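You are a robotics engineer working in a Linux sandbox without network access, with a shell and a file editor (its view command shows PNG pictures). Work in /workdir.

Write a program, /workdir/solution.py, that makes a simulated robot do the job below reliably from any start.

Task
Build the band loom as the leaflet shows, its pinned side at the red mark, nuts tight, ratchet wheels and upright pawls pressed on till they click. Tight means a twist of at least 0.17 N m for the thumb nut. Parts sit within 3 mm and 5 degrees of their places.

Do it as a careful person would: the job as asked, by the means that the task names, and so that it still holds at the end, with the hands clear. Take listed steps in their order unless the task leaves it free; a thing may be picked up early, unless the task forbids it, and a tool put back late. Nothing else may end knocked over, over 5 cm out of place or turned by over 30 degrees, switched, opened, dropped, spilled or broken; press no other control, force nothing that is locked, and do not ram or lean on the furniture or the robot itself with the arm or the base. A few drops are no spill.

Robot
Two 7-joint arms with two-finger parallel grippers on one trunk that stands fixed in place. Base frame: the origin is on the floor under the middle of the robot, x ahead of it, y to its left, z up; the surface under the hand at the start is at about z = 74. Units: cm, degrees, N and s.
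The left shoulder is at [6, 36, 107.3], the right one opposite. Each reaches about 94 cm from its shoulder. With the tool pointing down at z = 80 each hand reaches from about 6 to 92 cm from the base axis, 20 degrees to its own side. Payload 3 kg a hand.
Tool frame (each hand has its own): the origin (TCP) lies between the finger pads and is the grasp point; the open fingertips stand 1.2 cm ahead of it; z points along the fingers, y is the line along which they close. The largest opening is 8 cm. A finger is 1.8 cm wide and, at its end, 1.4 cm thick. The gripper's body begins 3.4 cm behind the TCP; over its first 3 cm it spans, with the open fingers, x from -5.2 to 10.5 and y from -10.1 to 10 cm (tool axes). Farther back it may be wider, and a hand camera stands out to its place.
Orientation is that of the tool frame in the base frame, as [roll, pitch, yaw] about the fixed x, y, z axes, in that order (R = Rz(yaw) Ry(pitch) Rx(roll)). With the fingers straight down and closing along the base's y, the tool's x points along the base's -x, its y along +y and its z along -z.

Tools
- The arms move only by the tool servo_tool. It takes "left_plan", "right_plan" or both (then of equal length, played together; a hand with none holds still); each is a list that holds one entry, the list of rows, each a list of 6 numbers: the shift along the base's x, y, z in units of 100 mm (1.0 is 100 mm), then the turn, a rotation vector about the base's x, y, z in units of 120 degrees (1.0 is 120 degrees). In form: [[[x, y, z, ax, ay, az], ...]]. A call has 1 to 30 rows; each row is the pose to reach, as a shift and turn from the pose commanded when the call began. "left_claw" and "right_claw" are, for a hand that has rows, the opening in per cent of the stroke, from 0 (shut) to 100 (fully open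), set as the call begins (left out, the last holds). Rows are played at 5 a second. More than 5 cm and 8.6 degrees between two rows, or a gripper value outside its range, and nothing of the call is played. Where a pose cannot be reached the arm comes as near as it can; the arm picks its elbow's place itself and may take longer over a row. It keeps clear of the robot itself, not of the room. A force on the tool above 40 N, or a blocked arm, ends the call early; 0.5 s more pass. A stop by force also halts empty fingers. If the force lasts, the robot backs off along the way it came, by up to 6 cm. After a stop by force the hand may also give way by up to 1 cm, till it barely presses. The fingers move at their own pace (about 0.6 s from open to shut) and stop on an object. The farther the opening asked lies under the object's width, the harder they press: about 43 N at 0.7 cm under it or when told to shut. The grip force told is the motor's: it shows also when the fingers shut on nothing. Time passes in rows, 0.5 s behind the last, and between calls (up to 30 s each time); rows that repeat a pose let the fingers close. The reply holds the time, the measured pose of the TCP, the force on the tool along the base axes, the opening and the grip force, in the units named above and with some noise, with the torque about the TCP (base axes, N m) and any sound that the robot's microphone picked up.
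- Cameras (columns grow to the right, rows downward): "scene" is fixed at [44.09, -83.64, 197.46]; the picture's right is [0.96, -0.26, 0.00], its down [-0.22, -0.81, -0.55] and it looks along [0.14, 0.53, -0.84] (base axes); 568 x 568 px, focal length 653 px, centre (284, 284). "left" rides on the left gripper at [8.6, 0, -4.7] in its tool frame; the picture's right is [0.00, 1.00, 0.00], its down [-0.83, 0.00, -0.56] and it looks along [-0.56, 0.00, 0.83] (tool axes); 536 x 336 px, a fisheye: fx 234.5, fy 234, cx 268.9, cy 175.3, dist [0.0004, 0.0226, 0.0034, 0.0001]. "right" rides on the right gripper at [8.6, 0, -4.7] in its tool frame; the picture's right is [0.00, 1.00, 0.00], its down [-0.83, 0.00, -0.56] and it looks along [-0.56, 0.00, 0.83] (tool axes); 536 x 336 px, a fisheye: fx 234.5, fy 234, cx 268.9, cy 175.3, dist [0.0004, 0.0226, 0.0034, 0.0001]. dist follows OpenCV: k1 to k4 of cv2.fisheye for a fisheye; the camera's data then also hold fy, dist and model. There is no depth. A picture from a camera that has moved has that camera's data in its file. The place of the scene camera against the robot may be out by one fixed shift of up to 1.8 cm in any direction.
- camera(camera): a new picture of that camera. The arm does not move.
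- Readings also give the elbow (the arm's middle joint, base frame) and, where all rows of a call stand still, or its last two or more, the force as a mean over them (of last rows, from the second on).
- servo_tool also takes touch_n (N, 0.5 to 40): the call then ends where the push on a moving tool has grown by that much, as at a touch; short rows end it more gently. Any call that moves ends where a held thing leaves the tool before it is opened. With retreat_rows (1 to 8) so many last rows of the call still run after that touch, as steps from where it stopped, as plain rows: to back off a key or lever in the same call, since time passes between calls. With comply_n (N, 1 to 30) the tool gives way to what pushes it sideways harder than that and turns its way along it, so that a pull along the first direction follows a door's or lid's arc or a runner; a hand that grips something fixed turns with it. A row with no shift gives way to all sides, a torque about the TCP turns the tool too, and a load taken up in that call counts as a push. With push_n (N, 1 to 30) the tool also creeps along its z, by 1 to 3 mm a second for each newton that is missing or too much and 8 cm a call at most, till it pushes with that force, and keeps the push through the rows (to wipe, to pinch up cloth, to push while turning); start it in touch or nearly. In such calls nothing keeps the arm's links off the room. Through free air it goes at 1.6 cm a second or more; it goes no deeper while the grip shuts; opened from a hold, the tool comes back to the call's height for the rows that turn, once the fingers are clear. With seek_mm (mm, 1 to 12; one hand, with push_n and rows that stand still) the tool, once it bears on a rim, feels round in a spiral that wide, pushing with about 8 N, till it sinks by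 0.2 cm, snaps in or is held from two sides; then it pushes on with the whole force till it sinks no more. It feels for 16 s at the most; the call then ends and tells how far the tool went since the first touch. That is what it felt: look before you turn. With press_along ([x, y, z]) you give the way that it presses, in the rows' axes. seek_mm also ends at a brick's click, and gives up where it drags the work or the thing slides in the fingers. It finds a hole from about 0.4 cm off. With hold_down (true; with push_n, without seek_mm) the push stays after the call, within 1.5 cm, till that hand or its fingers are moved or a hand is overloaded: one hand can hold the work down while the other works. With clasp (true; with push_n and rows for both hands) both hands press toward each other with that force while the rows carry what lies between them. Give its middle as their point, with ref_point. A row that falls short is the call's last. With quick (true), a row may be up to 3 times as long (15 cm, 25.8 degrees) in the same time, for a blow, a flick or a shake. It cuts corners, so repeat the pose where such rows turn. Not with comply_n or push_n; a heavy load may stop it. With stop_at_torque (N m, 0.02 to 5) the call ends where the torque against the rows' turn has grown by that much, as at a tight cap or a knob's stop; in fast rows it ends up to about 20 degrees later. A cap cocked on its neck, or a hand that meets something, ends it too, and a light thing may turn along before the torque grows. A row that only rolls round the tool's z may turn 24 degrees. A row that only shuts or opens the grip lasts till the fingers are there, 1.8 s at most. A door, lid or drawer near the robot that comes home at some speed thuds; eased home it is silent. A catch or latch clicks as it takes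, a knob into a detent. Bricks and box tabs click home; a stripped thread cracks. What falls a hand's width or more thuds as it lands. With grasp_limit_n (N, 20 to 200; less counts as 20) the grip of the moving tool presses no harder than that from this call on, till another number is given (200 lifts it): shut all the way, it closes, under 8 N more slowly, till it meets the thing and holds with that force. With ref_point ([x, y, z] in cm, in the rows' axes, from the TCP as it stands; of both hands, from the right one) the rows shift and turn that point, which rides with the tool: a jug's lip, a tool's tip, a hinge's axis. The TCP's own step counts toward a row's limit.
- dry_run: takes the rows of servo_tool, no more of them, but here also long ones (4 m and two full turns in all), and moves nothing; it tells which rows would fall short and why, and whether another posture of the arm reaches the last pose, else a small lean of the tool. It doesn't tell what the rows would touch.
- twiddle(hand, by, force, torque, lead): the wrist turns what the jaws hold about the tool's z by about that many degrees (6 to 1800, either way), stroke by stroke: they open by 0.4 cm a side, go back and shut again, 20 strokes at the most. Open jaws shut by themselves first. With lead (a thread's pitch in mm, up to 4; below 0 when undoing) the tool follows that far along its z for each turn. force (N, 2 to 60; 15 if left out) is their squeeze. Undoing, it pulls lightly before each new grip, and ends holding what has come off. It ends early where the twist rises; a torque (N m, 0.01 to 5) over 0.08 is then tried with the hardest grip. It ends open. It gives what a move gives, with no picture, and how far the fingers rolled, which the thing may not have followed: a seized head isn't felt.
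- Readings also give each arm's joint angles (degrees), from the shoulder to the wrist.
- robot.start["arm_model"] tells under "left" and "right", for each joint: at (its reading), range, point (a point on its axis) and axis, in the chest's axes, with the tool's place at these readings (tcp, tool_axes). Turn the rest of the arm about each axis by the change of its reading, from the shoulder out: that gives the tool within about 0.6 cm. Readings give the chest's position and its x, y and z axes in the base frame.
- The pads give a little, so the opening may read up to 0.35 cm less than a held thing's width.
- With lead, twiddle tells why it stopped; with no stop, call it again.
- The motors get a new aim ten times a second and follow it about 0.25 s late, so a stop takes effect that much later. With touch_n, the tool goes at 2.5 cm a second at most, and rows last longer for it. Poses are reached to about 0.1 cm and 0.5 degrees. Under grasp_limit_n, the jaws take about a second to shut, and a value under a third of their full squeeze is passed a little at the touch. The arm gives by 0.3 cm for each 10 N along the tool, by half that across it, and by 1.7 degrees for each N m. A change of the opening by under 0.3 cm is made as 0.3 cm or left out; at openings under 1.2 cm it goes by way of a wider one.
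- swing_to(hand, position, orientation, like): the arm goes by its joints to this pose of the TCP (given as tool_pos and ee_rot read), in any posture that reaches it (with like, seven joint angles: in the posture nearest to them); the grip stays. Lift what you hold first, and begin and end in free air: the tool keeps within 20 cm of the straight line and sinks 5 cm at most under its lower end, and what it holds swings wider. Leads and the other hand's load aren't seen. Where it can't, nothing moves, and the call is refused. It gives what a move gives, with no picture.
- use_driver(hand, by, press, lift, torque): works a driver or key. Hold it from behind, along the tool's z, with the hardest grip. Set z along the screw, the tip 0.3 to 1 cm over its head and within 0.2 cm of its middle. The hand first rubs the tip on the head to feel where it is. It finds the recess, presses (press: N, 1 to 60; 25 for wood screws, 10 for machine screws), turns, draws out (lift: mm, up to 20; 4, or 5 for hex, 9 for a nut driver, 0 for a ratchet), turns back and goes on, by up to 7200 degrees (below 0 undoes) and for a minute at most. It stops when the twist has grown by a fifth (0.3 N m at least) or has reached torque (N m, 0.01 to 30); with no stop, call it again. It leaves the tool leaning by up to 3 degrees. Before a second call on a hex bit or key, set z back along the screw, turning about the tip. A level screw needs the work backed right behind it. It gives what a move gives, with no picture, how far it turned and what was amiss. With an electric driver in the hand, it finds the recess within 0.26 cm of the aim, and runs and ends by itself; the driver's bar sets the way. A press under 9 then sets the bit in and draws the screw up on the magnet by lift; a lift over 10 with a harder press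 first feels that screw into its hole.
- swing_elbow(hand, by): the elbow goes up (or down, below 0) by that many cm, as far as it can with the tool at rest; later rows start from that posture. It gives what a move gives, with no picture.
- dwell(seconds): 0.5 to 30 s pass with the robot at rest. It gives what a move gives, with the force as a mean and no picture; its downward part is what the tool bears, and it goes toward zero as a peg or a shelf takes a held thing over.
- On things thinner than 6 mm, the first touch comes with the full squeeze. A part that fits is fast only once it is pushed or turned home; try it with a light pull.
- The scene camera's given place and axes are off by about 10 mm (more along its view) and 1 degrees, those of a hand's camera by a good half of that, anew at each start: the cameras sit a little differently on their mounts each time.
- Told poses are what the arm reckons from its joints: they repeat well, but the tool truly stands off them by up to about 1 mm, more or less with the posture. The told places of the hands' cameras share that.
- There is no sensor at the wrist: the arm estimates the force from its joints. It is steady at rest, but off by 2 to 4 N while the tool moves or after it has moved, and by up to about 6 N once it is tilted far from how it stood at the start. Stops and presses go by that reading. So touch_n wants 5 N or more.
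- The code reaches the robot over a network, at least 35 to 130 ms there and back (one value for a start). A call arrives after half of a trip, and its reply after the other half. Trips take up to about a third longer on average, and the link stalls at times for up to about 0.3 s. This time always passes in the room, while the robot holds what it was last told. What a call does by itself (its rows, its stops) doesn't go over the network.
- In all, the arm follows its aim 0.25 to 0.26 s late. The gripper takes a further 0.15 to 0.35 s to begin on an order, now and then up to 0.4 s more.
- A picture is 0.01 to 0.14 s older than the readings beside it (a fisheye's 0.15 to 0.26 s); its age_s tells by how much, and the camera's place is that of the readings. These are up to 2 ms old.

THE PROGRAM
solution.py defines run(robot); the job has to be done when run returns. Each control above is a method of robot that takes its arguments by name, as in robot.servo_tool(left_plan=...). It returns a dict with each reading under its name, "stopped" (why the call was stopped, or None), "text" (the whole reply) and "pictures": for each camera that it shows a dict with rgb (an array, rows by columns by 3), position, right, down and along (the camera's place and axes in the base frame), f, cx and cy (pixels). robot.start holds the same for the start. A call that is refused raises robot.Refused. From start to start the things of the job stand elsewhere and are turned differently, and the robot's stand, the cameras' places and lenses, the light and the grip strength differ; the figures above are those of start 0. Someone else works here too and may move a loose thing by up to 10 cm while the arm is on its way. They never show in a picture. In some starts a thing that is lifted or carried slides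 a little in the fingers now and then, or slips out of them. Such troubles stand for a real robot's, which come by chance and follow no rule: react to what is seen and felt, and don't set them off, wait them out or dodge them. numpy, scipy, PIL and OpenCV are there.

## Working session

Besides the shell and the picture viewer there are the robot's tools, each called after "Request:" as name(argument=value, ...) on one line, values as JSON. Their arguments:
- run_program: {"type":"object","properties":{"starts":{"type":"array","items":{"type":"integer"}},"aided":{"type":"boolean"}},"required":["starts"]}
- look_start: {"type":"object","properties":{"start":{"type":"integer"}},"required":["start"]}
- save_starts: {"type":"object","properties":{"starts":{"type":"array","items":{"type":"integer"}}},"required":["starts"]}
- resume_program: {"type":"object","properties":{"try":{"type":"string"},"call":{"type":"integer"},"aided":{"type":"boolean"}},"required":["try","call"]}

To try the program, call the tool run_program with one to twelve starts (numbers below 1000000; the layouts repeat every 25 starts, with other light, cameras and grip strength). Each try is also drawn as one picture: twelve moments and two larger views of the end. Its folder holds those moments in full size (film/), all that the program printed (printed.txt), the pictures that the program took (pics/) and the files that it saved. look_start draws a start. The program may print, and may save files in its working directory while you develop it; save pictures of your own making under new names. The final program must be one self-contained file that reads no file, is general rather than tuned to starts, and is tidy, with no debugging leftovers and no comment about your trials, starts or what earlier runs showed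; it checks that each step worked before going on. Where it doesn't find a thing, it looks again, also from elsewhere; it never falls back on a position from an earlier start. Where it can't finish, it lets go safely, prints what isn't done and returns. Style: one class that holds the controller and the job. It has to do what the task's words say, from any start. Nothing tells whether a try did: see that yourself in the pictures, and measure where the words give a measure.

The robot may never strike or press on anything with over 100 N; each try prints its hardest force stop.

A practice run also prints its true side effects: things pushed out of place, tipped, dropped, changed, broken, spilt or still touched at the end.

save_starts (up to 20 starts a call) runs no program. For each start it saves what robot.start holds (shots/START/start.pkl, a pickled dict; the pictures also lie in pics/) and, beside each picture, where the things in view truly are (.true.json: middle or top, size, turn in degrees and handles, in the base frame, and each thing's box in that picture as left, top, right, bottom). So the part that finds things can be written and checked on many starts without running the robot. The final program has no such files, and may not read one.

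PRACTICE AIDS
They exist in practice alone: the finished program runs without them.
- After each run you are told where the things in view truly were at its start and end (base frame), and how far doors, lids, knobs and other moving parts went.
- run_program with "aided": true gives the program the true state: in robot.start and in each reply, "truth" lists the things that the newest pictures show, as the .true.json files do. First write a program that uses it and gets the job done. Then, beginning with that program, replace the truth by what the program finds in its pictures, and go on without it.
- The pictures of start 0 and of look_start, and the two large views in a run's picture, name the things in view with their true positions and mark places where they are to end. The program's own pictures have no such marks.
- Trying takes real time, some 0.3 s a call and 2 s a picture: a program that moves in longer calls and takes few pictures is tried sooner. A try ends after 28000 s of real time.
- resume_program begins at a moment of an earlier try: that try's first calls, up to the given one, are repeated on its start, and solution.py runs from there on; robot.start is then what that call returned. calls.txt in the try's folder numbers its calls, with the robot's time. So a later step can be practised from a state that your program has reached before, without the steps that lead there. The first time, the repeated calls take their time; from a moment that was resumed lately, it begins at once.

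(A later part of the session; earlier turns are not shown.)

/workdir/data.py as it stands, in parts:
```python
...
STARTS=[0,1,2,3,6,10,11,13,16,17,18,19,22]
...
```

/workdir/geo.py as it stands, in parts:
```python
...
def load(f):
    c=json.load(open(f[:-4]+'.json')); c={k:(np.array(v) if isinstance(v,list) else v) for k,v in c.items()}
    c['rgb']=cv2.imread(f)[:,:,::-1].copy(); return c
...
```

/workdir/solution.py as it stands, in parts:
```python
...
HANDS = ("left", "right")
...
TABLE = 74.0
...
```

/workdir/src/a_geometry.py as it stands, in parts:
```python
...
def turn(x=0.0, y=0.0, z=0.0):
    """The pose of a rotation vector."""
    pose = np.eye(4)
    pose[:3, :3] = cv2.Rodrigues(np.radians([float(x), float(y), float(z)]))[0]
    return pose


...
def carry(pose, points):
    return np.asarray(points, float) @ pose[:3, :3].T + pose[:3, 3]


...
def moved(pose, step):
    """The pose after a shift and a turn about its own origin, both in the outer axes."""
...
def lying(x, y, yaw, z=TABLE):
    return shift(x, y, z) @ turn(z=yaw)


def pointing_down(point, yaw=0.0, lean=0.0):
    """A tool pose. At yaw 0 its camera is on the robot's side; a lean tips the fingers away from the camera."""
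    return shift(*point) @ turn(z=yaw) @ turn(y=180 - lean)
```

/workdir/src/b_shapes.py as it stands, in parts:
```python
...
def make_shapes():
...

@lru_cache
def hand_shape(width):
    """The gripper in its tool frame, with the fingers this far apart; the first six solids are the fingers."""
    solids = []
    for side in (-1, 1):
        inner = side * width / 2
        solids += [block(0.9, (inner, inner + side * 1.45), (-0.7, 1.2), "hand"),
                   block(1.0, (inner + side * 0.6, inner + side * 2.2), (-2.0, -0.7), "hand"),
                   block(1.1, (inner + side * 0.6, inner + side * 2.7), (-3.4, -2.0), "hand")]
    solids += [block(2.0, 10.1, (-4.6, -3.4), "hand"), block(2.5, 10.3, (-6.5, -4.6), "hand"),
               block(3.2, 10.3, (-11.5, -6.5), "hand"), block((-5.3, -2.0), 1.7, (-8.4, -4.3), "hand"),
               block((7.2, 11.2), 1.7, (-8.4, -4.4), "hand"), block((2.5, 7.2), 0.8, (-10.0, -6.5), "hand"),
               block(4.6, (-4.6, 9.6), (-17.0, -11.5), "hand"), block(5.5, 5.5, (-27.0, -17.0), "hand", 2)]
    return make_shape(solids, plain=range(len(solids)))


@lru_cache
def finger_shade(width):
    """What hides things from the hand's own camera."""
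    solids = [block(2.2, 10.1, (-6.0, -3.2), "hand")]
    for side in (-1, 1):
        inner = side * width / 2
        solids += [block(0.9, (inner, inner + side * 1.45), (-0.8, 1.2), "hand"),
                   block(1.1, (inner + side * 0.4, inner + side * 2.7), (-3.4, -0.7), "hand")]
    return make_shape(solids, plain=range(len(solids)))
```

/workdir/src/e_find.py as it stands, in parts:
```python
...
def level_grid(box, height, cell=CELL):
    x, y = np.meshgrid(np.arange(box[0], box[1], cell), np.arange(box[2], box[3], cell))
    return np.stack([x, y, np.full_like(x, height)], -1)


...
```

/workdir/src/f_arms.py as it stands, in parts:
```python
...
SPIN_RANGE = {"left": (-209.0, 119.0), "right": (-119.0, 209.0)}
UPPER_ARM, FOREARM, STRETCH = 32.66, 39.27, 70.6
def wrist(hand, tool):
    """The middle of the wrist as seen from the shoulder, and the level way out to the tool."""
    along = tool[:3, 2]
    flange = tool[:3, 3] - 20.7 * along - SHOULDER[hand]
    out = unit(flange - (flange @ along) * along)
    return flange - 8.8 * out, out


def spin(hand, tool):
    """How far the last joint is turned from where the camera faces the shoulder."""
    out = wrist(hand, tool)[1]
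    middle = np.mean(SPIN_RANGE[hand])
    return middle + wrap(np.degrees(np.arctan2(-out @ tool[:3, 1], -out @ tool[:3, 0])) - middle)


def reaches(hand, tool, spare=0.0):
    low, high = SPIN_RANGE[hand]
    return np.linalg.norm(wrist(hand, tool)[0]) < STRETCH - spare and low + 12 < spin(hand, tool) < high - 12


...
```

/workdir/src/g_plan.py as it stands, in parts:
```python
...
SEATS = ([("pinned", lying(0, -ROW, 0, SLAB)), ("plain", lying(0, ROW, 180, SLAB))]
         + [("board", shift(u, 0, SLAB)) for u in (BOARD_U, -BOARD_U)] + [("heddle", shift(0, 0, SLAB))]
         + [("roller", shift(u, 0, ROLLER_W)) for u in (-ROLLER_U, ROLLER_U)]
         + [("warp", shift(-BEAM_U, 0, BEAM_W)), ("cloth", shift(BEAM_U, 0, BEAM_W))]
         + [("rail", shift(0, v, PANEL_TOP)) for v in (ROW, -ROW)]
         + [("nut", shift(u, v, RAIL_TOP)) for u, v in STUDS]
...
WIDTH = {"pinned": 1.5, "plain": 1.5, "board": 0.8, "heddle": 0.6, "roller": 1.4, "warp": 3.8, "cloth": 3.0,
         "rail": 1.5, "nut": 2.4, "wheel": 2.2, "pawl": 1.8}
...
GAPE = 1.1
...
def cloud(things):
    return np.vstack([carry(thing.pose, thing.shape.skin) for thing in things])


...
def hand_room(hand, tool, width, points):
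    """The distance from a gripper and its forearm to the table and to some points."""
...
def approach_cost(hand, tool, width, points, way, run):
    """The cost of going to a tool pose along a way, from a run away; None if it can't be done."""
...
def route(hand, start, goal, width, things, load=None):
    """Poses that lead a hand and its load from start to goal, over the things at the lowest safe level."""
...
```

```bash
cd /workdir && cat src/f_arms.py src/g_plan.py e5.py t13.py t14.py dev.py data.py
```

```text
# ---------------------------------------------------------------- arms

SHOULDER = {"left": np.array([6.0, 36.0, 107.3]), "right": np.array([6.0, -36.0, 107.3])}
SPIN_RANGE = {"left": (-209.0, 119.0), "right": (-119.0, 209.0)}
UPPER_ARM, FOREARM, STRETCH = 32.66, 39.27, 70.6


def wrist(hand, tool):
    """The middle of the wrist as seen from the shoulder, and the level way out to the tool."""
    along = tool[:3, 2]
    flange = tool[:3, 3] - 20.7 * along - SHOULDER[hand]
    out = unit(flange - (flange @ along) * along)
    return flange - 8.8 * out, out


def spin(hand, tool):
    """How far the last joint is turned from where the camera faces the shoulder."""
    out = wrist(hand, tool)[1]
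    middle = np.mean(SPIN_RANGE[hand])
    return middle + wrap(np.degrees(np.arctan2(-out @ tool[:3, 1], -out @ tool[:3, 0])) - middle)


def reaches(hand, tool, spare=0.0):
    low, high = SPIN_RANGE[hand]
    return np.linalg.norm(wrist(hand, tool)[0]) < STRETCH - spare and low + 12 < spin(hand, tool) < high - 12


def within_reach(hand, tool):
    """The pose drawn in toward the shoulder as far as the arm's length demands."""
    for _ in range(3):
        centre = wrist(hand, tool)[0]
        tool = moved(tool, -unit(centre * (1, 1, 0)) * max(0.0, np.linalg.norm(centre) - STRETCH - 0.3))
    return tool


def stretch_of(hand, start, end, pace=4.5, twist=7.5):
    """Poses from start to end in even steps. A long turn goes the way round that the last joint allows."""
    def bearing(tool):
        flat = tool[:2, 3] - SHOULDER[hand][:2]
        return np.degrees(np.arctan2(flat[1], flat[0])) + spin(hand, tool)

    step = gap(start, end)
    yaw = bearing(end) - bearing(start) if max(start[2, 2], end[2, 2]) < -0.5 else 0.0
    yaw = yaw if abs(yaw) > 90 else 0.0
    step[3:] = gap(start, turn(z=-yaw) @ end)[3:]
    count = int(max(1, np.ceil(np.linalg.norm(step[:3]) / pace), np.ceil((np.linalg.norm(step[3:]) + abs(yaw)) / twist)))
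    return [moved(moved(start, step * share), np.array([0, 0, 0, 0, 0, yaw * share])) for share in np.arange(1, count + 1) / count]

# ---------------------------------------------------------------- planning grips and paths

FACING = turn(x=90)
# The parts in the leaflet's order, each with its seat in the loom's frame.
SEATS = ([("pinned", lying(0, -ROW, 0, SLAB)), ("plain", lying(0, ROW, 180, SLAB))]
         + [("board", shift(u, 0, SLAB)) for u in (BOARD_U, -BOARD_U)] + [("heddle", shift(0, 0, SLAB))]
         + [("roller", shift(u, 0, ROLLER_W)) for u in (-ROLLER_U, ROLLER_U)]
         + [("warp", shift(-BEAM_U, 0, BEAM_W)), ("cloth", shift(BEAM_U, 0, BEAM_W))]
         + [("rail", shift(0, v, PANEL_TOP)) for v in (ROW, -ROW)]
         + [("nut", shift(u, v, RAIL_TOP)) for u, v in STUDS]
         + [("wheel", shift(u, -5.6, BEAM_W) @ FACING) for u in (-BEAM_U, BEAM_U)]
         + [("pawl", shift(u, -5.5, PIN_W) @ FACING @ turn(z=90)) for u in (-PIN_U, PIN_U)])
# For each kind: its width in the fingers, and how far it goes into its seat.
WIDTH = {"pinned": 1.5, "plain": 1.5, "board": 0.8, "heddle": 0.6, "roller": 1.4, "warp": 3.8, "cloth": 3.0,
         "rail": 1.5, "nut": 2.4, "wheel": 2.2, "pawl": 1.8}
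ENTRY = {"pinned": 1.4, "plain": 1.4, "board": 8.5, "heddle": 8.5, "roller": 1.05, "warp": 1.4, "cloth": 1.4,
         "rail": 2.5, "nut": 1.3, "wheel": 1.4, "pawl": 1.1}
ROLLING = ("roller", "warp", "cloth")
GAPE = 1.1


def grips(kind):
    """The ways to hold a kind, each as a cost and the tool's pose in the kind's frame."""
    def over(point, yaws, leans, cost=0.0, floor=None):
        for yaw in yaws:
            for lean in leans:
                tips = 1.2 * np.cos(np.radians(lean)) + 0.9 * abs(np.sin(np.radians(lean)))
                height = point[2] if floor is None else floor + tips
                yield cost + abs(lean) / 10, pointing_down((point[0], point[1], height), yaw, lean)

    if kind in ("pinned", "plain"):
        options = [over((u, 0, 8.5 - depth), (0, 180), (0, 7, 14, -7, -14, -25), abs(u) / 4 - depth / 3)
                   for u in (0, 2, -2) for depth in (1.2, 0.5)]
    elif kind == "board":
        options = [over((0, v, 4.9), (90, -90), (0, 8, 16, -8, -16), abs(v)) for v in (0, 1, -1)]
    elif kind == "heddle":
        options = [over((0, 0, 14.3), (90, -90), (0, 8, 16, 24, -12, -24))]
    elif kind in ROLLING:
        options = [over((0, v, 0.3), (90, -90), (0, 10, -10, -20), abs(v) / 2) for v in (0, 1.2, -1.2)]
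    elif kind == "rail":
        options = [over((u, 0, 0), (0, 180), (0, 8, -10, -20), abs(u) / 8, 0.3) for u in (0, 3, -3, 6.5, -6.5)]
    elif kind == "nut":
        options = [over((0, 0, 0), (0,), (0, 10, 20, -15, -30), 0, 0.25)]
    elif kind == "wheel":
        options = [over((0, 0, 0), (0,), (0, 10, 18, -15, -25, -33, -40), 0, 0.95)]
    else:
        options = [over((-0.5, 0, 0), (180, 0), (0, 10, 18, -15, -30), 0, 0.3)]
    return sorted((option for group in options for option in group), key=lambda option: option[0])


def likenesses(kind):
    """The turns after which a kind is as it was, each with a cost."""
    found = [(0.0, turn(z=yaw)) for yaw in range(0, 360, PERIOD.get(kind, 360))]
    if kind in ROLLING:
        found = [(abs(roll) / 20, flip @ turn(y=roll)) for _, flip in found for roll in (0, 12, -12, 22, -22, 32, -32, 42, -42)]
    return found


def cloud(things):
    return np.vstack([carry(thing.pose, thing.shape.skin) for thing in things])


def room(shape, pose, points):
    """The distance from a shape to the nearest of some points, up to 3."""
    local = carry(inverse(pose), points)
    local = local[((local > shape.low - 3) & (local < shape.high + 3)).all(1)]
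    return min(3.0, depth_in(shape, local).min(initial=3.0))


def hand_room(hand, tool, width, points):
    """The distance from a gripper and its forearm to the table and to some points."""
    shape, centre = hand_shape(round(width, 1)), wrist(hand, tool)[0]
    length, along = np.linalg.norm(centre), unit(centre)
    bend = (UPPER_ARM ** 2 - FOREARM ** 2 + length ** 2) / (2 * length)
    elbow = along * bend + unit(UP - along[2] * along) * np.sqrt(max(0.0, UPPER_ARM ** 2 - bend ** 2))
    off = points - SHOULDER[hand] - centre
    share = np.clip(off @ (elbow - centre) / FOREARM ** 2, 0, 1)
    forearm = np.linalg.norm(off - share[:, None] * (elbow - centre), axis=1).min() - 6.0
    return min(forearm, room(shape, tool, points), carry(tool, shape.skin)[:, 2].min() - TABLE)


def approach_cost(hand, tool, width, points, way, run):
    """The cost of going to a tool pose along a way, from a run away; None if it can't be done."""
    level = abs(way[2]) < 0.5
    if level and (tool[2, 0] < 0.9 or tool[2, 2] > 0.02) or not level and not reaches(hand, tool):
        return None
    clear = 3.0
    for back in np.arange(0, run + 1, 1.5):
        clear = min(clear, hand_room(hand, moved(tool, -way * back), width, points) + 0.15 * min(back, 1))
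        if clear < 0.12:
            return None
    if level:
        return 10 * abs(tool[2, 1])
    strain = max(0.0, np.linalg.norm(wrist(hand, tool)[0]) - STRETCH + 2.5) / 2
    return strain + max(0.0, 1 - clear) + abs(spin(hand, tool) - np.mean(SPIN_RANGE[hand])) / 400


def best_hold(hand, part, pose, grip, points):
    """The cheapest of the like holds on a part that is at a pose: its cost and the tool's pose in the part's frame."""
    points = np.vstack([points, carry(pose, part.shape.skin)])
    best = (np.inf, None)
    for cost, likeness in sorted(likenesses(part.kind), key=lambda option: option[0]):
        if cost < best[0]:
            more = approach_cost(hand, pose @ likeness @ grip, WIDTH[part.kind] + GAPE, points, -pose[:3, 2], 9.0)
            if more is not None and cost + more < best[0]:
                best = (cost + more, likeness @ grip)
    return best


def plan_carry(part, start, goal, things, hands=HANDS):
    """The cheapest way for one hand to take a part at one pose and leave it at another, or None."""
    points = cloud([thing for thing in things if thing is not part])
    best = None
    for cost, grip in grips(part.kind):
        for hand in hands:
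            if best is None or cost + 0.3 < best.cost:
                taking, take = best_hold(hand, part, start, grip, points)
                leaving, leave = best_hold(hand, part, goal, grip, points) if take is not None else (np.inf, None)
                if leave is not None and (best is None or cost + taking + leaving < best.cost):
                    best = Record(hand=hand, take=take, leave=leave, cost=cost + taking + leaving)
    return best


def route(hand, start, goal, width, things, load=None):
    """Poses that lead a hand and its load from start to goal, over the things at the lowest safe level."""
    points = cloud([thing for thing in things if thing is not load])
    held = load and inverse(start) @ load.pose

    def safe(tool):
        return hand_room(hand, tool, width, points) > 1.3 and (load is None or room(load.shape, tool @ held, points) > 1.5)

    for level in np.arange(min(start[2, 3], goal[2, 3]), 112, 2.0):
        first, last = (within_reach(hand, moved(pose, UP * max(0.0, level - pose[2, 3]))) for pose in (start, goal))
        if all(safe(within_reach(hand, tool)) for tool in [first] + stretch_of(hand, first, last, 1.5, 6.0)):
            break
    pace = 3.5 if load else 4.5
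    path = stretch_of(hand, start, first, pace) + [first] if first[2, 3] > start[2, 3] + 0.1 else []
    path += [within_reach(hand, tool) for tool in stretch_of(hand, first, last, pace)]
    return path + ([last] + stretch_of(hand, last, goal, 3.0) if last[2, 3] > goal[2, 3] + 0.1 else [goal])

class LoomBuilder:
    def __init__(self, robot):
        self.robot = robot
        self.readings = robot.start
        self.aim = {hand: self.tool(hand) for hand in HANDS}
        self.told = {hand: inverse(self.tool(hand)) @ self.camera_pose(robot.start["pictures"][hand]) for hand in HANDS}
        self.mount = {hand: Record(pose=self.told[hand]) for hand in HANDS}

    def tool(self, hand):
        pose = shift(*self.readings[hand + "_tool_pos"])
        pose[:3, :3] = Rotation.from_euler("xyz", self.readings[hand + "_ee_rot"], degrees=True).as_matrix()
        return pose

    @staticmethod
    def camera_pose(picture):
        pose = shift(*picture["position"])
        pose[:3, :3] = Rotation.from_matrix(np.array([picture[k] for k in ("right", "down", "along")]).T).as_matrix()
        return pose

    def play(self, paths, rest=0, **options):
        count = max(map(len, paths.values())) + rest
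        paths = {hand: path + path[-1:] * (count - len(path)) for hand, path in paths.items()}
        done = 0
        while done < count:
            rows = {hand: np.array([gap(self.aim[hand], pose) for pose in path[done:done + 30]]) for hand, path in paths.items()}
            wide = np.flatnonzero(np.max([np.linalg.norm(r[:, 3:], axis=1) for r in rows.values()], axis=0) > 165)
            size = wide[0] if len(wide) else min(30, count - done)
            plans = {hand + "_plan": [(r[:size] / (10, 10, 10, 120, 120, 120)).tolist()] for hand, r in rows.items()}
            self.readings = self.robot.servo_tool(**plans, **options)
            done += size
            for hand, path in paths.items():
                self.aim[hand] = self.tool(hand) if self.readings["stopped"] else path[done - 1]
            if self.readings["stopped"]:
                return False
        return True

    def look(self, hand):
        picture = self.robot.camera(camera=hand)["pictures"][hand]
        return Record(rgb=picture["rgb"], focus=np.array([picture["f"], picture["fy"]]),
                      centre=np.array([picture["cx"], picture["cy"]]), dist=np.array(picture["dist"]), hand=hand,
                      tool=self.camera_pose(picture) @ inverse(self.told[hand]), mount=self.mount[hand],
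                      width=self.readings[hand + "_width"])

def run(robot):
    import pickle
    b=LoomBuilder(robot)
    views=[]
    for spots in (((57, 50, 0, 0), (57, -22, 0, 0)), ((57, 14, 0, 0), (57, -60, 0, 0)),
                  ((72, 8, -180, -18), (74, -52, 180, -18)), ((74, 44, -180, -18), (72, -18, 180, -18))):
        goals={h:pointing_down((x,y,105),yaw,lean) for h,(x,y,yaw,lean) in zip(HANDS,spots)}
        ok=b.play({h:stretch_of(h,b.aim[h],goals[h]) for h in HANDS},rest=2)
        print(ok,[(gap(goals[h],b.tool(h)).round(2).tolist(),round(spin(h,goals[h])),b.readings[h+'_joint angles'][6]) for h in HANDS])
        views+=[b.look(h) for h in HANDS]
    pickle.dump(views,open('views.pkl','wb'))
# front edge from survey views, for the surveyed layouts; pins test; store detected scenes
from data import *
S=make_shapes()
FLAT=(1,1,.05,.1,.1,3)
def mk(k,p): return Record(kind=k,shape=S[k],pose=p)
out={}
for s in STARTS:
    V=survey(s); mounts=[]
    for h in HANDS:
        vs=[v for v in V if v.hand==h]; vs[0].mount.table=table_colour(vs); mounts.append(vs[0].mount)
    things=[]; groups=[]
    for k in ['base','panel rack','board rack','cradle']+['rail','wheel','pawl']*2+['nut']*4:
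        g=[mk(k,lying(0,0,0))]+[mk(kk,lying(0,0,0)@o) for kk,o in RACKED.get(k,[])]
        sc,p=likeliest(V,things,g,(48,99,-76,70)); put_at(g,p); things+=g; groups.append(g)
        if k=='cradle':
            for m in mounts: fit([v for v in V if v.mount is m],things,groups[:1],FLAT,(.3,.3,.01,.01,.01,.7),[m])
            for gg in groups[1:]: fit(V,things,[gg],FLAT,(.5,.5,.01,.01,.01,2))
            fit(V,things,groups,FLAT,None,mounts)
    for g in groups[4:]: fit(V,things,[g],FLAT,(.3,.3,.01,.01,.01,2))
    fit(V,things,[[t] for t in things],FLAT,None,mounts)
    sc=[]
    for pan in groups[1][1:]:
        P=carry(pan.pose,[(u,v,PIN_W-SLAB) for u in(-PIN_U,PIN_U) for v in (-1.2,-1.45,-1.7)]); a=[]
        for v in V:
            px=project(v,P); ok=in_picture(v,px)&~hidden(P,eye(v)[:3,3],[t for t in things if t is not pan]+[Record(shape=S['plain'],pose=pan.pose)]+v.shades,grow=0.05)
            a+=list(sample(tints(v)['brass'],px[None])[0][ok])
        sc.append(np.mean(a))
    if sc[1]>sc[0]:
        a,b=groups[1][1:]; a.pose,b.pose=b.pose,a.pose
    grid=level_grid((40,100,-95,95),74,0.5)
    green=plan_of(V,[unexplained(v,things) for v in V],grid,['table'])['table']>.5
    green=cv2.morphologyEx(green.astype(np.uint8),cv2.MORPH_OPEN,np.ones((5,5),np.uint8))
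    n,lab,st,_=cv2.connectedComponentsWithStats(green); big=lab==1+st[1:,4].argmax()
    hull=cv2.convexHull(grid[big][:,:2].astype(np.float32))
    yb=things[0].pose[1,3]
    edge=[min(x for x in np.arange(40,70,.25) if cv2.pointPolygonTest(hull,(x,y),False)>=0) for y in (yb-16,yb+16)]
    print(s,np.round(sc,3),'edge',edge,'y',hull[:,0,1].min(),hull[:,0,1].max(),'yb %.1f'%yb,'nuts',[t.pose[:2,3].round().tolist() for t in things if t.kind=='nut'])
    out[s]=dict(things=[(t.kind,t.pose) for t in things],hull=hull,edge=max(edge))
pickle.dump(out,open('scenes.pkl','wb'))
from data import *
S=make_shapes()
SC=pickle.load(open('scenes.pkl','rb'))
def desc(p):
    if p is None: return 'NONE'
    z=p.take[:3,2]
    return '%s c%.1f'%(p.hand[0].upper(),p.cost)
for s in [int(a) for a in sys.argv[1:]] or STARTS:
    sc=SC[s]; things=[Record(kind=k,shape=S[k],pose=p) for k,p in sc['things']]
    base=things[0]; t0=time.time()
    base.pose=lying(sc['edge']+7.3,base.pose[1,3],-90)
    for i,r in enumerate([t for t in things if t.kind=='rail']): r.pose=lying(sc['edge']+18,sc['hull'][:,0,1].max()-4-5*i,0)
    placed=[]; txt=''
    for kind,seat in SEATS:
        goal=base.pose@seat
        opts=[(plan_carry(t,t.pose,goal,things),t) for t in things if t.kind==kind and not any(t is q for q in placed)]
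        p,t=min(opts,key=lambda o:o[0].cost if o[0] else 99)
        txt+=' | %s %s'%(kind[:4],desc(p))
        if p is None:
            pts=cloud([q for q in things if q is not t])
            can=lambda pose:''.join(h[0] for h in HANDS if any(best_hold(h,t,pose,g,pts)[1] is not None for _,g in grips(kind)))
            txt+='(src %s dst %s)'%(can(t.pose),can(goal))
        t.pose=goal; placed.append(t)
    print(s,'xb %.0f yb %.0f'%tuple(base.pose[:2,3]),'%.0fs'%(time.time()-t0),txt,flush=True)
import glob, json, pickle, sys, os
import numpy as np, cv2
def lib(parts='abcd'):
    g={}
    src=''.join(open(f).read() for f in sorted(glob.glob('/workdir/src/*.py')) if os.path.basename(f)[0] in parts)
    exec(compile(src,'lib','exec'),g); return g
import dev,pickle,json,glob,time,sys
from mont import mont
import numpy as np
NAMES={'loom base':'base','pinned side panel':'pinned','plain side panel':'plain','end board':'board','rigid heddle':'heddle','warp beam':'warp','cloth beam':'cloth','guide roller':'roller','top rail':'rail','ratchet wheel':'wheel','pawl':'pawl'}
G=dev.lib('abcdefg'); globals().update(G)
def convert(t):
    k=NAMES[t['name']]; x,y,z=t['centre']; yaw=t['yaw']
    if k=='pinned': p=lying(x,y,yaw,75.8)@shift(0,.55,0)
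    elif k=='plain': p=lying(x,y,yaw,75.8)
    elif k in('board','heddle'): p=lying(x,y,yaw,74.4)
    elif k in('warp','cloth'): p=lying(x,y,yaw,76.95)@shift(0,.75,0)
    elif k=='roller': p=lying(x,y,yaw,76.95)
    elif k=='pawl': p=lying(x,y,yaw+90)@shift(-1.37,0,0)
    else: p=lying(x,y,yaw)
    return k,p
def truth(s):
    T={}
    for c in ('scene','left','right'):
        for t in json.load(open(f'/workdir/shots/{s%25}/pics/000_{c}.true.json'))['things']: T[(t['name'],tuple(t['centre']))]=t
    return [convert(t) for t in T.values()]
def survey(s):
    f=glob.glob(f'/workdir/runs/00[78]_start{s}/views.pkl')[0]; V=pickle.load(open(f,'rb'))
    for v in V: v.image=v.rgb.astype(np.float32); v.shades=[Record(shape=finger_shade(v.width),pose=v.tool)]
    return V
STARTS=[0,1,2,3,6,10,11,13,16,17,18,19,22]

def overlay(view,things,which,scale=2,crop=False):
    im=cv2.resize(np.ascontiguousarray(view.rgb[:,:,::-1]),None,fx=scale,fy=scale,interpolation=cv2.INTER_CUBIC); P=[]
    for w in which:
        t=trace(view,things,w,w.pose)
        if t is None: continue
        f,c=nearest_edge(t.change,np.zeros(len(t.weight)),2.0)
        for p,ff,cc in zip(t.pixels,f,c):
            q=(p+.5)*scale-.5; P.append(q)
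            cv2.circle(im,tuple(np.rint(q*16).astype(int)),10,(0,255,0) if abs(ff)<0.8 and cc>0.3 else (255,0,255),-1,cv2.LINE_AA,4)
    if crop and P:
        P=np.array(P); a=np.maximum(P.min(0)-25,0).astype(int); b=(P.max(0)+25).astype(int); im=im[a[1]:b[1],a[0]:b[0]]
    return im
```

```bash
cd /workdir && ls v | head -80; ls runs; ls runs/008_start3; cat mont.py; cat ik.py | head -60
```

```text
a.png
b.png
m.png
m2.png
m3.png
003_start0
004_start0
005_start0
006_start0
007_start0
007_start1
007_start2
008_start10
008_start11
008_start13
008_start16
008_start17
008_start18
008_start19
008_start22
008_start3
008_start6
calls.txt
film
film.png
pics
printed.txt
solution.py
views.pkl
import sys, cv2, numpy as np
def mont(files, out, cols=3, scale=1.0, labels=None):
    ims=[cv2.imread(f) if isinstance(f,str) else f for f in files]
    ims=[cv2.resize(i,None,fx=scale,fy=scale,interpolation=cv2.INTER_CUBIC if scale>1 else cv2.INTER_AREA) for i in ims]
    h=max(i.shape[0] for i in ims); w=max(i.shape[1] for i in ims)
    rows=(len(ims)+cols-1)//cols
    M=np.zeros((rows*h,cols*w,3),np.uint8)
    for k,i in enumerate(ims):
        r,c=divmod(k,cols); M[r*h:r*h+i.shape[0],c*w:c*w+i.shape[1]]=i
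        lab=labels[k] if labels else (files[k][-28:] if isinstance(files[k],str) else str(k))
        cv2.putText(M,lab,(c*w+3,r*h+12),0,0.4,(0,255,255),1)
    cv2.imwrite(out,M)
if __name__=='__main__':
    mont(sys.argv[4:],sys.argv[1],int(sys.argv[2]),float(sys.argv[3]))
import dev,pickle
globals().update(dev.lib('ab'))
from scipy.optimize import least_squares
st=pickle.load(open('shots/0/start.pkl','rb')); AM=st['arm_model']
def fk(h,q,pts=False):
    m=AM[h]; T=shift(0,0,107.3); P=[]; A=[]
    for a,p,d in zip(m['axis'],m['point'],np.array(q)-m['at']):
        a=unit(a); P.append(carry(T,p)); A.append(T[:3,:3]@a)
        T=T@shift(*p)@turn(*(a*d))@shift(*-np.array(p))
    t=np.eye(4); t[:3,:3]=Rotation.from_matrix(np.array(m['tool_axes']).T).as_matrix(); t[:3,3]=m['tcp']
    return (T@t,np.array(P),np.array(A)) if pts else T@t
def ik(h,T,q0,pull=True):
    lo,hi=np.array(AM[h]['range']).T; q=np.array(q0,float)
    for i in range(150):
        F,P,A=fk(h,q,True); e=gap(F,T); e[3:]*=.5
        J=np.vstack([np.radians(np.cross(A,F[:3,3]-P)).T,.5*A.T])
        Ji=J.T@np.linalg.inv(J@J.T+.002*np.eye(6))
        x=(q-(lo+hi)/2)/((hi-lo)/2); g=-x**5*8*(i<120)
        d=Ji@e+(np.eye(7)-Ji@J)@g; d*=min(1,10/abs(d).max()); q=np.clip(q+d,lo,hi)
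    F,P,A=fk(h,q,True)
    return q,np.linalg.norm(gap(F,T)),np.minimum(q-lo,hi-q).min(),P
if __name__=='__main__':
    rng=np.random.default_rng(0)
    for h,ys,z in (('right',(-26,-5,16),83.7),('left',(-23,-5,13),80.7)):
      for y in ys:
        for name,yaw,lean in (('up',180,-70),('up',180,-90),('down',0,50),('down',0,70)):
            T=pointing_down((54,y,z),yaw,lean); out=[]
            for k in range(8):
                q0=np.array(AM[h]['at'])+rng.normal(size=7)*(10,10,20,10,100,20,80)
                q,e,m,P=ik(h,T,q0)
                if e<.2 and not any(abs(q-o[1]).max()<30 for o in out): out.append((m,q,P))
            out.sort(key=lambda o:-o[0])
            print(h,y,name,lean,' | '.join('m%.0f q%s elb%s wr%s'%(m,q.round().astype(int).tolist(),P[3].round().astype(int).tolist(),P[4].round().astype(int).tolist()) for m,q,P in out[:2]))
```

View /workdir/start0/pics/000_scene.png

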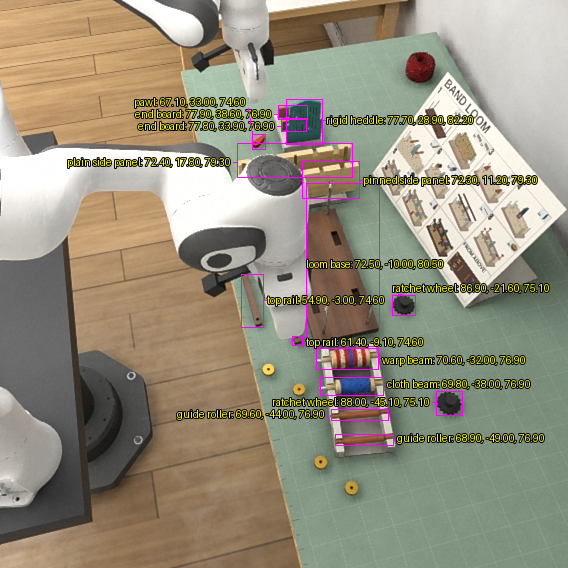

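```bash
cd /workdir && ls runs/007_start0/pics runs/006_start0/pics runs/005_start0/pics runs/004_start0/pics runs/003_start0/pics | grep png | tr '\n' ' '; python3 mont.py v/m.png 2 1.4 $(ls runs/007_start0/pics/*.png | head -12 | tail -9)
```

```text
000_left.png 000_right.png 000_scene.png 002_left.png 004_left.png 007_left.png 009_left.png 011_left.png 013_left.png 017_right.png 020_right.png 022_right.png 024_right.png 026_right.png 029_right.png 000_left.png 000_right.png 000_scene.png 002_right.png 005_right.png 007_right.png 010_right.png 012_right.png 015_right.png 017_right.png 020_right.png 022_right.png 025_right.png 027_right.png 030_right.png 032_right.png 035_right.png 037_right.png 040_right.png 042_right.png 045_right.png 047_right.png 050_right.png 052_right.png 055_right.png 057_right.png 059_right.png 062_right.png 064_right.png 068_left.png 070_left.png 072_left.png 075_left.png 077_left.png 080_left.png 083_left.png 085_left.png 088_left.png 090_left.png 093_left.png 095_left.png 098_left.png 100_left.png 102_left.png 105_left.png 107_left.png 110_left.png 000_left.png 000_right.png 000_scene.png 056_right.png 000_left.png 000_right.png 000_scene.png 002_right.png 005_right.png 007_right.png 009_right.png 012_right.png 014_right.png 017_right.png 019_right.png 022_right.png 024_right.png 026_right.png 029_right.png 031_right.png 033_right.png 036_right.png 039_right.png 041_right.png 044_right.png 046_right.png 049_right.png 051_right.png 054_right.png 057_right.png 060_right.png 062_right.png 065_right.png 067_right.png 070_right.png 074_left.png 076_left.png 079_left.png 081_left.png 084_left.png 086_left.png 088_left.png 091_left.png 093_left.png 095_left.png 098_left.png 100_left.png 103_left.png 105_left.png 107_left.png 110_left.png 112_left.png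 115_left.png 117_left.png 123_right.png 127_right.png 130_right.png 134_right.png 137_right.png 140_right.png 144_right.png 000_left.png 000_right.png 000_scene.png 002_left.png 003_right.png 006_left.png 007_right.png 011_left.png 012_right.png 014_left.png 015_right.png 
```

View /workdir/v/m.png

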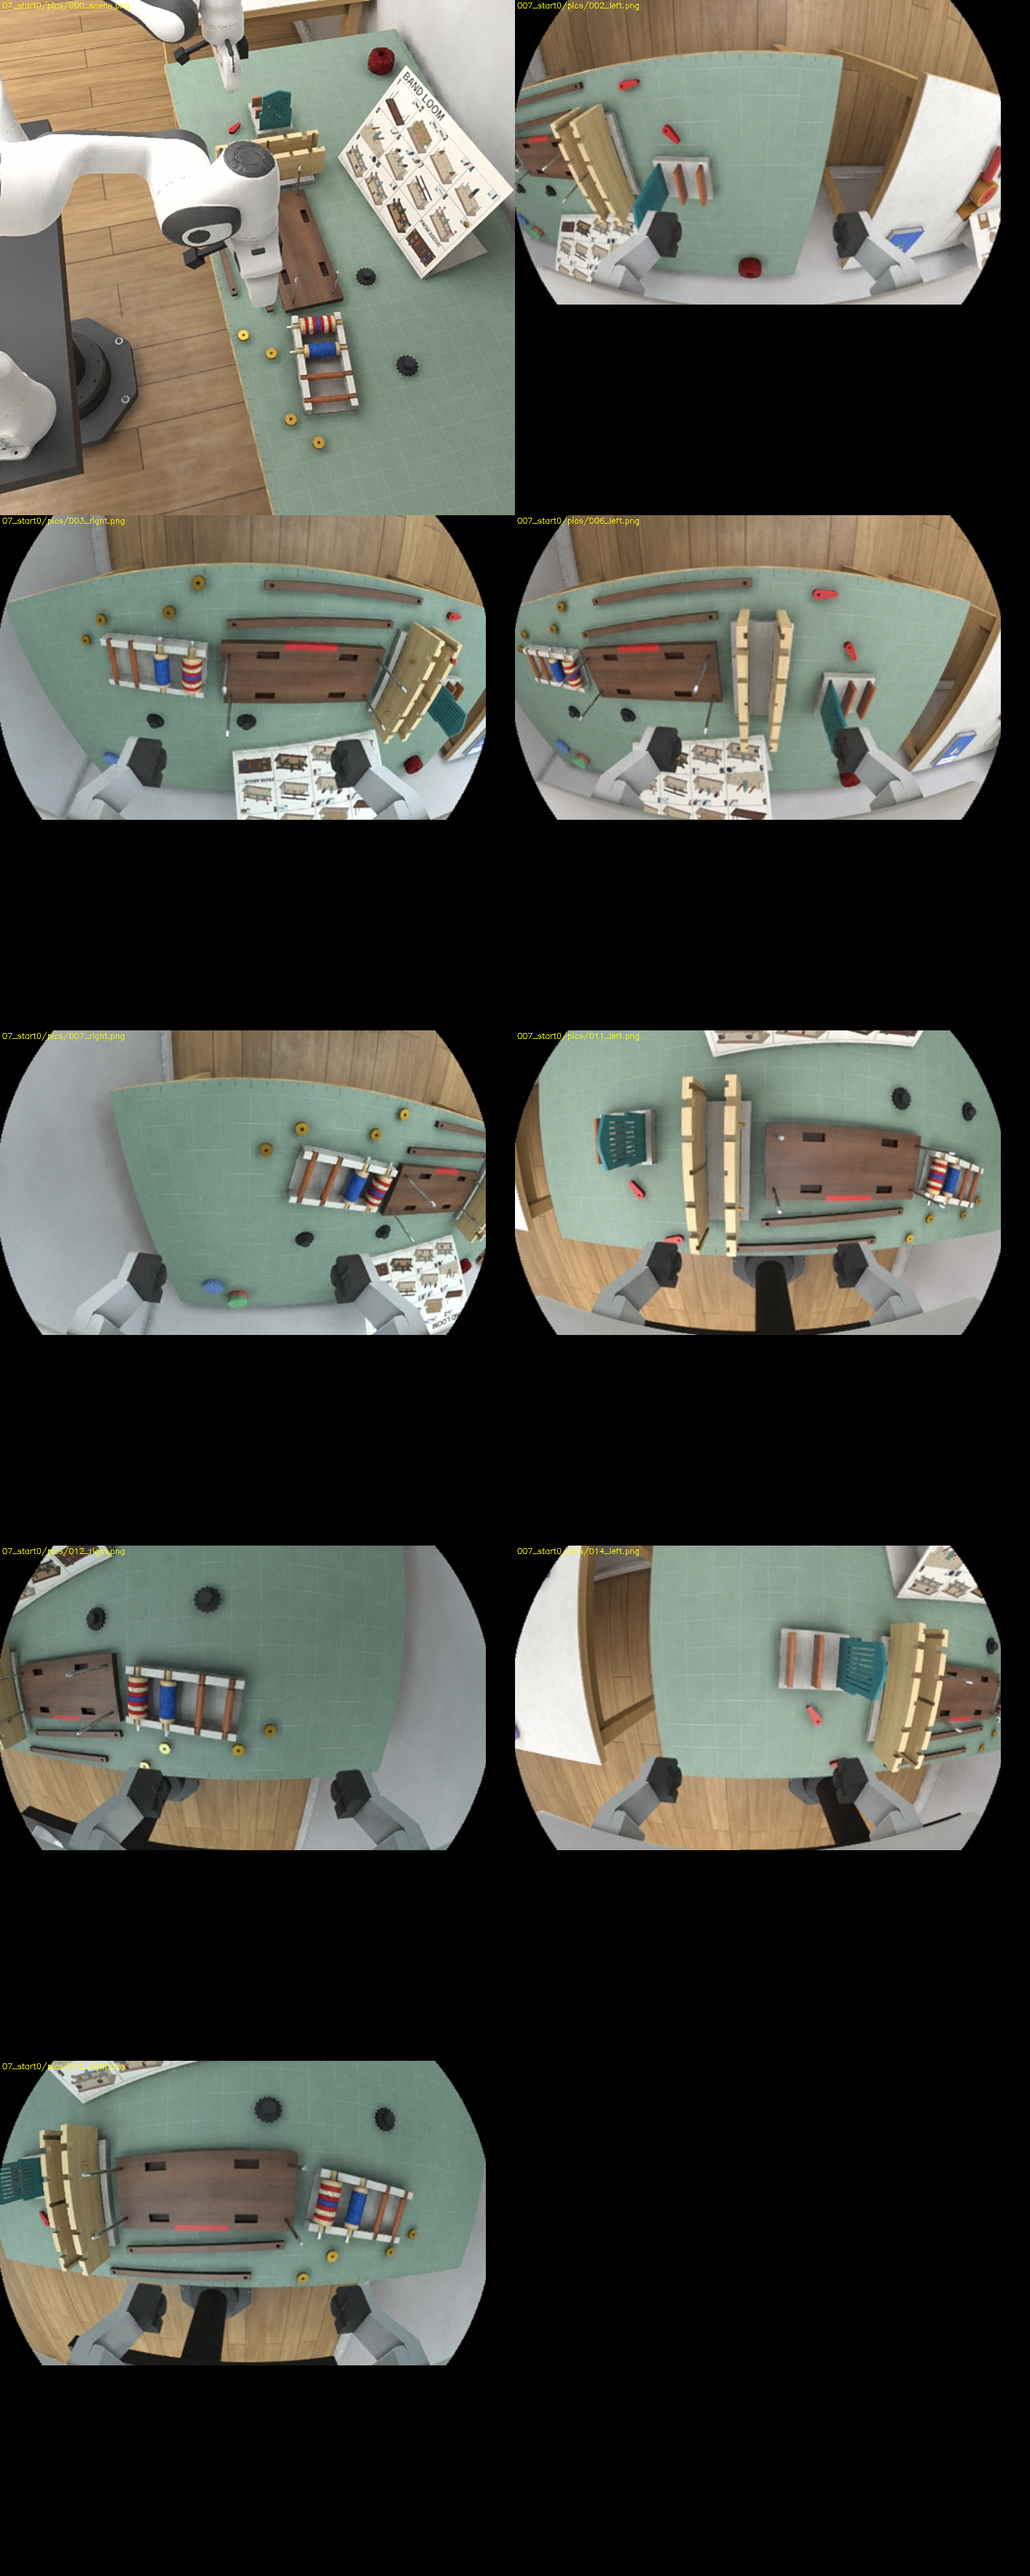

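```bash
cd /workdir && cp -r src old/src2 && python3 - <<'E'
s=open('src/g_plan.py').read()
a=s.index('def grips(kind):'); b=s.index('def cloud(things):')
s=s[:a]+'''@lru_cache
def grips(kind):
    """The ways to hold a kind, each as a cost and the tool's pose in the kind's frame."""
    def over(point, yaws, leans, cost=0.0, floor=None):
        for yaw in yaws:
            for lean in leans:
                tips = 1.2 * np.cos(np.radians(lean)) + 0.9 * abs(np.sin(np.radians(lean)))
                height = point[2] if floor is None else floor + tips
                yield cost + abs(lean) / 10, pointing_down((point[0], point[1], height), yaw, lean)

    if kind in ("pinned", "plain"):
        options = [over((u, 0, 7.3), (0, 180), (0, 7, 14, -7, -14, -25, -35), abs(u) / 4) for u in (0, 2, -2)]
    elif kind == "board":
        options = [over((0, 0, 4.9), (90, -90), (0, 8, -8)), over((0, -3.9, 4.4), (-90,), (-45, -55))]
    elif kind == "heddle":
        options = [over((0, 0, 14.3), (90, -90), (0, 8, 16, 24, -12, -24, -36))]
    elif kind in ROLLING:
        options = [over((0, v, max(0.3, 1.45 - REST[kind])), (90, -90), (0, 10, -10, -20, -30), abs(v) / 2) for v in (0, 1.2, -1.2)]
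    elif kind == "rail":
        options = [over((u, 0, 0), (0, 180), (0, 8, -10, -20), abs(u) / 8, 0.3) for u in (0, 3, -3, 6.5, -6.5)]
    elif kind == "nut":
        options = [over((0, 0, 0), (0,), (0, 10, 20, -15, -30), 0, 0.25)]
    elif kind == "wheel":
        options = [over((0, 0, 0), (0,), (0, 10, 18, -15, -25, -35, -45), 0, 0.95)]
    else:
        options = [over((-0.5, 0, 0), (180, 0), (0, 10, 18, -15, -30), 0, 0.3)]
    return [option for group in options for option in group]


@lru_cache
def likenesses(kind):
    """The turns after which a kind is as it was, each with a cost, the cheapest first."""
    rolls = (0, 12, -12, 22, -22, 32, -32, 42, -42) if kind in ROLLING else (0,)
    return [(abs(roll) / 20, turn(z=yaw) @ turn(y=roll)) for roll in rolls for yaw in range(0, 360, PERIOD.get(kind, 360))]


'''+s[b:]
a=s.index('def approach_cost('); b=s.index('def route(')
s=s[:a]+'''def hold_cost(hand, part, pose, hold, points):
    """The cost of a hold on a part that is at a pose, or inf. The open hand has to come and go along its
    fingers, the shut one along the part's way into its seat."""
    tool, out, width = pose @ hold, pose[:3, 2], WIDTH[part.kind]
    level = out[2] < 0.5
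    if level and (tool[2, 0] < 0.9 or tool[2, 2] > 0.02) or not level and not reaches(hand, tool):
        return np.inf
    if part.kind == "nut" and pose[2, 3] > TABLE + 1 and tool[2, 2] > -0.999:
        return np.inf
    both, clear = np.vstack([points, carry(pose, part.shape.skin)]), 3.0
    for way, opening, obstacles in ((-tool[:3, 2], width + GAPE, both), (out, width, points)):
        for back in (0.0, 1.0, 2.5, 4.0):
            clear = min(clear, hand_room(hand, moved(tool, way * back), opening, obstacles) + 0.15 * min(back, 1))
            if clear < 0.12:
                return np.inf
    if level:
        return 10 * abs(tool[2, 1])
    strain = max(0.0, np.linalg.norm(wrist(hand, tool)[0]) - STRETCH + 2.5) / 2
    return strain + max(0.0, 1 - clear) + abs(spin(hand, tool) - np.mean(SPIN_RANGE[hand])) / 400


def holds(part, pose, points, choices):
    """For each choice of hand and grip that works on a part at a pose: its cost and the tool's pose in the part's frame."""
    found = {}
    for hand, number in choices:
        price, grip = grips(part.kind)[number]
        best = np.inf
        for cost, likeness in likenesses(part.kind):
            if cost < best:
                cost += hold_cost(hand, part, pose, likeness @ grip, points)
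                if cost < best:
                    best, found[hand, number] = cost, (cost + price / 2, likeness @ grip)
    return found


def cheapest(taking, leaving, goal):
    """The best carry that is among both sets of holds, or None."""
    shared = [Record(hand=key[0], take=taking[key][1], leave=leaving[key][1], goal=goal, cost=taking[key][0] + leaving[key][0])
              for key in leaving if key in taking]
    return min(shared, key=lambda plan: plan.cost, default=None)


def plan_carry(part, goals, things, rests=(), hands=HANDS):
    """The next carry that brings a part toward the first of some goals that can be had, or None. If no single
    grip serves at both ends, the carry goes to one of the rests, where the part can be taken anew."""
    points = cloud([thing for thing in things if thing is not part])
    choices = [(hand, number) for hand in HANDS for number in range(len(grips(part.kind)))]
    taking, leaving = holds(part, part.pose, points, choices), {}
    for goal in goals:
        leaving = holds(part, goal, points, [choice for choice in (choices if rests else taking) if choice[0] in hands])
        plan = cheapest(taking, leaving, goal)
        if plan:
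            return plan
    relays = []
    for rest in rests if taking and leaving else ():
        first = cheapest(taking, holds(part, rest, points, taking), rest)
        second = first and cheapest(holds(part, rest, points, leaving), leaving, goals[-1])
        if second:
            first.cost += second.cost + 10
            relays.append(first)
        if len(relays) == 4:
            break
    return min(relays, key=lambda plan: plan.cost, default=None)


def free_places(part, things, table, near, yaws):
    """Poses in which a part can rest on the table, well clear of the things, the nearest to a point first."""
    others = cKDTree(cloud([thing for thing in things if thing is not part])[:, :2])
    spots = level_grid((45, 86, -75, 75), TABLE + REST[part.kind], 4.0).reshape(-1, 3)
    for x, y, z in sorted(spots, key=lambda spot: np.linalg.norm(spot[:2] - near)):
        for yaw in yaws:
            pose = lying(x, y, yaw, z)
            corners = carry(pose, [(a[0], b[1], 0) for a in (part.shape.low, part.shape.high) for b in (part.shape.low, part.shape.high)])
            if (min(cv2.pointPolygonTest(table, tuple(corner[:2]), True) for corner in corners) > 2.0
                    and others.query(carry(pose, part.shape.skin)[:, :2])[0].min() > 3.5):
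                yield pose


'''+s[b:]
s=s.replace('''ROLLING = ("roller"''','''REST = {"pinned": 1.4, "plain": 1.4, "board": 0.0, "heddle": 0.0, "roller": 0.7, "warp": 1.9, "cloth": 1.5,
        "rail": 0.0, "nut": 0.0, "wheel": 0.0, "pawl": 0.0}
ROLLING = ("roller"''').replace("# For each kind: its width in the fingers, and how far it goes into its seat.","# For each kind: its width in the fingers, how far it goes into its seat, and its height when on the table.")
open('src/g_plan.py','w').write(s)
E
cat > t14.py <<'E'
from data import *
import itertools
S=make_shapes()
SC=pickle.load(open('scenes.pkl','rb'))
def desc(p,t):
    if p is None: return 'NONE'
    z=(t.pose@p.take)[:3,2]
    return '%s c%.1f l%.0f'%(p.hand[0].upper(),p.cost,np.degrees(np.arccos(-z[2])))
for s in [int(a) for a in sys.argv[1:]] or STARTS:
    sc=SC[s]; things=[Record(kind=k,shape=S[k],pose=p) for k,p in sc['things']]
    base=things[0]; t0=time.time()
    base.pose=lying(sc['edge']+7.3,base.pose[1,3],-90)
    for i,r in enumerate([t for t in things if t.kind=='rail']): r.pose=lying(sc['edge']+18,sc['hull'][:,0,1].max()-4-5*i,0)
    placed=[]; txt=''
    for kind,seat in SEATS:
        goal=base.pose@seat
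        txt+=' | %s'%kind[:4]
        for leg in range(3):
            rests=lambda t:list(itertools.islice(free_places(t,things,sc['hull'],base.pose[:2,3]+(14,0),(-90,0,90,180)[:1 if PERIOD.get(kind)==15 else 360//90 if kind not in PERIOD else 2]),24))
            opts=[(plan_carry(t,[goal],things,rests(t)),t) for t in things if t.kind==kind and not any(t is q for q in placed)]
            p,t=min(opts,key=lambda o:o[0].cost if o[0] else 99)
            txt+=' '+desc(p,t)
            if p is None:
                pts=cloud([q for q in things if q is not t])
                can=lambda pose:''.join(h[0] for h in HANDS if holds(t,pose,pts,[(h,n) for n in range(len(grips(kind)))]))
                txt+='(at %s src %s dst %s)'%(t.pose[:2,3].round(),can(t.pose),can(goal)); break
            t.pose=p.goal
            if p.goal is goal: break
        t.pose=goal; placed.append(t)
    print(s,'xb %.0f yb %.0f'%tuple(base.pose[:2,3]),'%.0fs'%(time.time()-t0),txt,flush=True)
E
(python3 t14.py 0 1 > /tmp/a.txt 2>&1 &  python3 t14.py 3 10 > /tmp/b.txt 2>&1; wait); cat /tmp/a.txt /tmp/b.txt
```

```text
0 xb 60 yb -10 87s  | pinn L c1.1 l0 | plai L c1.1 l0 | boar L c17.4 l45 R c1.1 l0 | boar L c17.5 l45 R c1.2 l0 | hedd L c1.2 l0 | roll R c3.3 l0 | roll R c3.2 l0 | warp R c2.4 l0 | clot R c1.9 l0 | rail L c2.0 l0 | rail L c1.9 l0 | nut R c1.3 l0 | nut R c1.3 l0 | nut R c1.3 l0 | nut R c13.8 l10 R c1.3 l0 | whee R c3.1 l18 | whee R c3.3 l18 | pawl L c0.8 l0 | pawl L c0.9 l0
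1 xb 60 yb -1 76s  | pinn L c1.1 l0 | plai L c2.6 l7 | boar NONE(at [73. 42.] src  dst lr) | boar NONE(at [75. 47.] src  dst lr) | hedd L c1.2 l0 | roll R c3.8 l0 | roll R c3.2 l0 | warp R c5.7 l20 | clot R c1.9 l0 | rail L c1.9 l0 | rail L c1.9 l0 | nut R c1.4 l0 | nut R c1.3 l0 | nut R c1.2 l0 | nut R c1.3 l0 | whee R c18.2 l35 R c1.2 l0 | whee NONE(at [ 92. -15.] src  dst lr) | pawl L c1.0 l0 | pawl L c16.3 l30 L c1.6 l0
3 xb 65 yb -16 65s  | pinn L c2.3 l7 | plai L c4.1 l14 | boar NONE(at [82. 29.] src  dst r) | boar NONE(at [84. 34.] src  dst lr) | hedd L c2.0 l8 | roll R c3.2 l0 | roll R c3.2 l0 | warp R c2.3 l0 | clot R c1.8 l0 | rail L c3.0 l0 | rail L c2.0 l0 | nut R c1.3 l0 | nut R c1.4 l0 | nut R c1.3 l0 | nut R c2.4 l0 | whee R c16.9 l25 R c1.3 l0 | whee NONE(at [ 92. -34.] src  dst lr) | pawl L c0.8 l0 | pawl L c1.1 l0
10 xb 65 yb -10 86s  | pinn L c1.1 l0 | plai NONE(at [78. 19.] src  dst lr) | boar NONE(at [75. 34.] src l dst r) | boar NONE(at [75. 39.] src l dst lr) | hedd L c1.2 l0 | roll R c3.3 l0 | roll R c3.2 l0 | warp R c2.4 l0 | clot R c1.9 l0 | rail L c2.0 l0 | rail L c2.0 l0 | nut R c1.3 l0 | nut R c1.3 l0 | nut R c1.3 l0 | nut R c14.5 l10 R c1.6 l0 | whee R c2.7 l18 | whee R c17.4 l25 R c1.7 l0 | pawl L c0.8 l0 | pawl L c0.9 l0
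```

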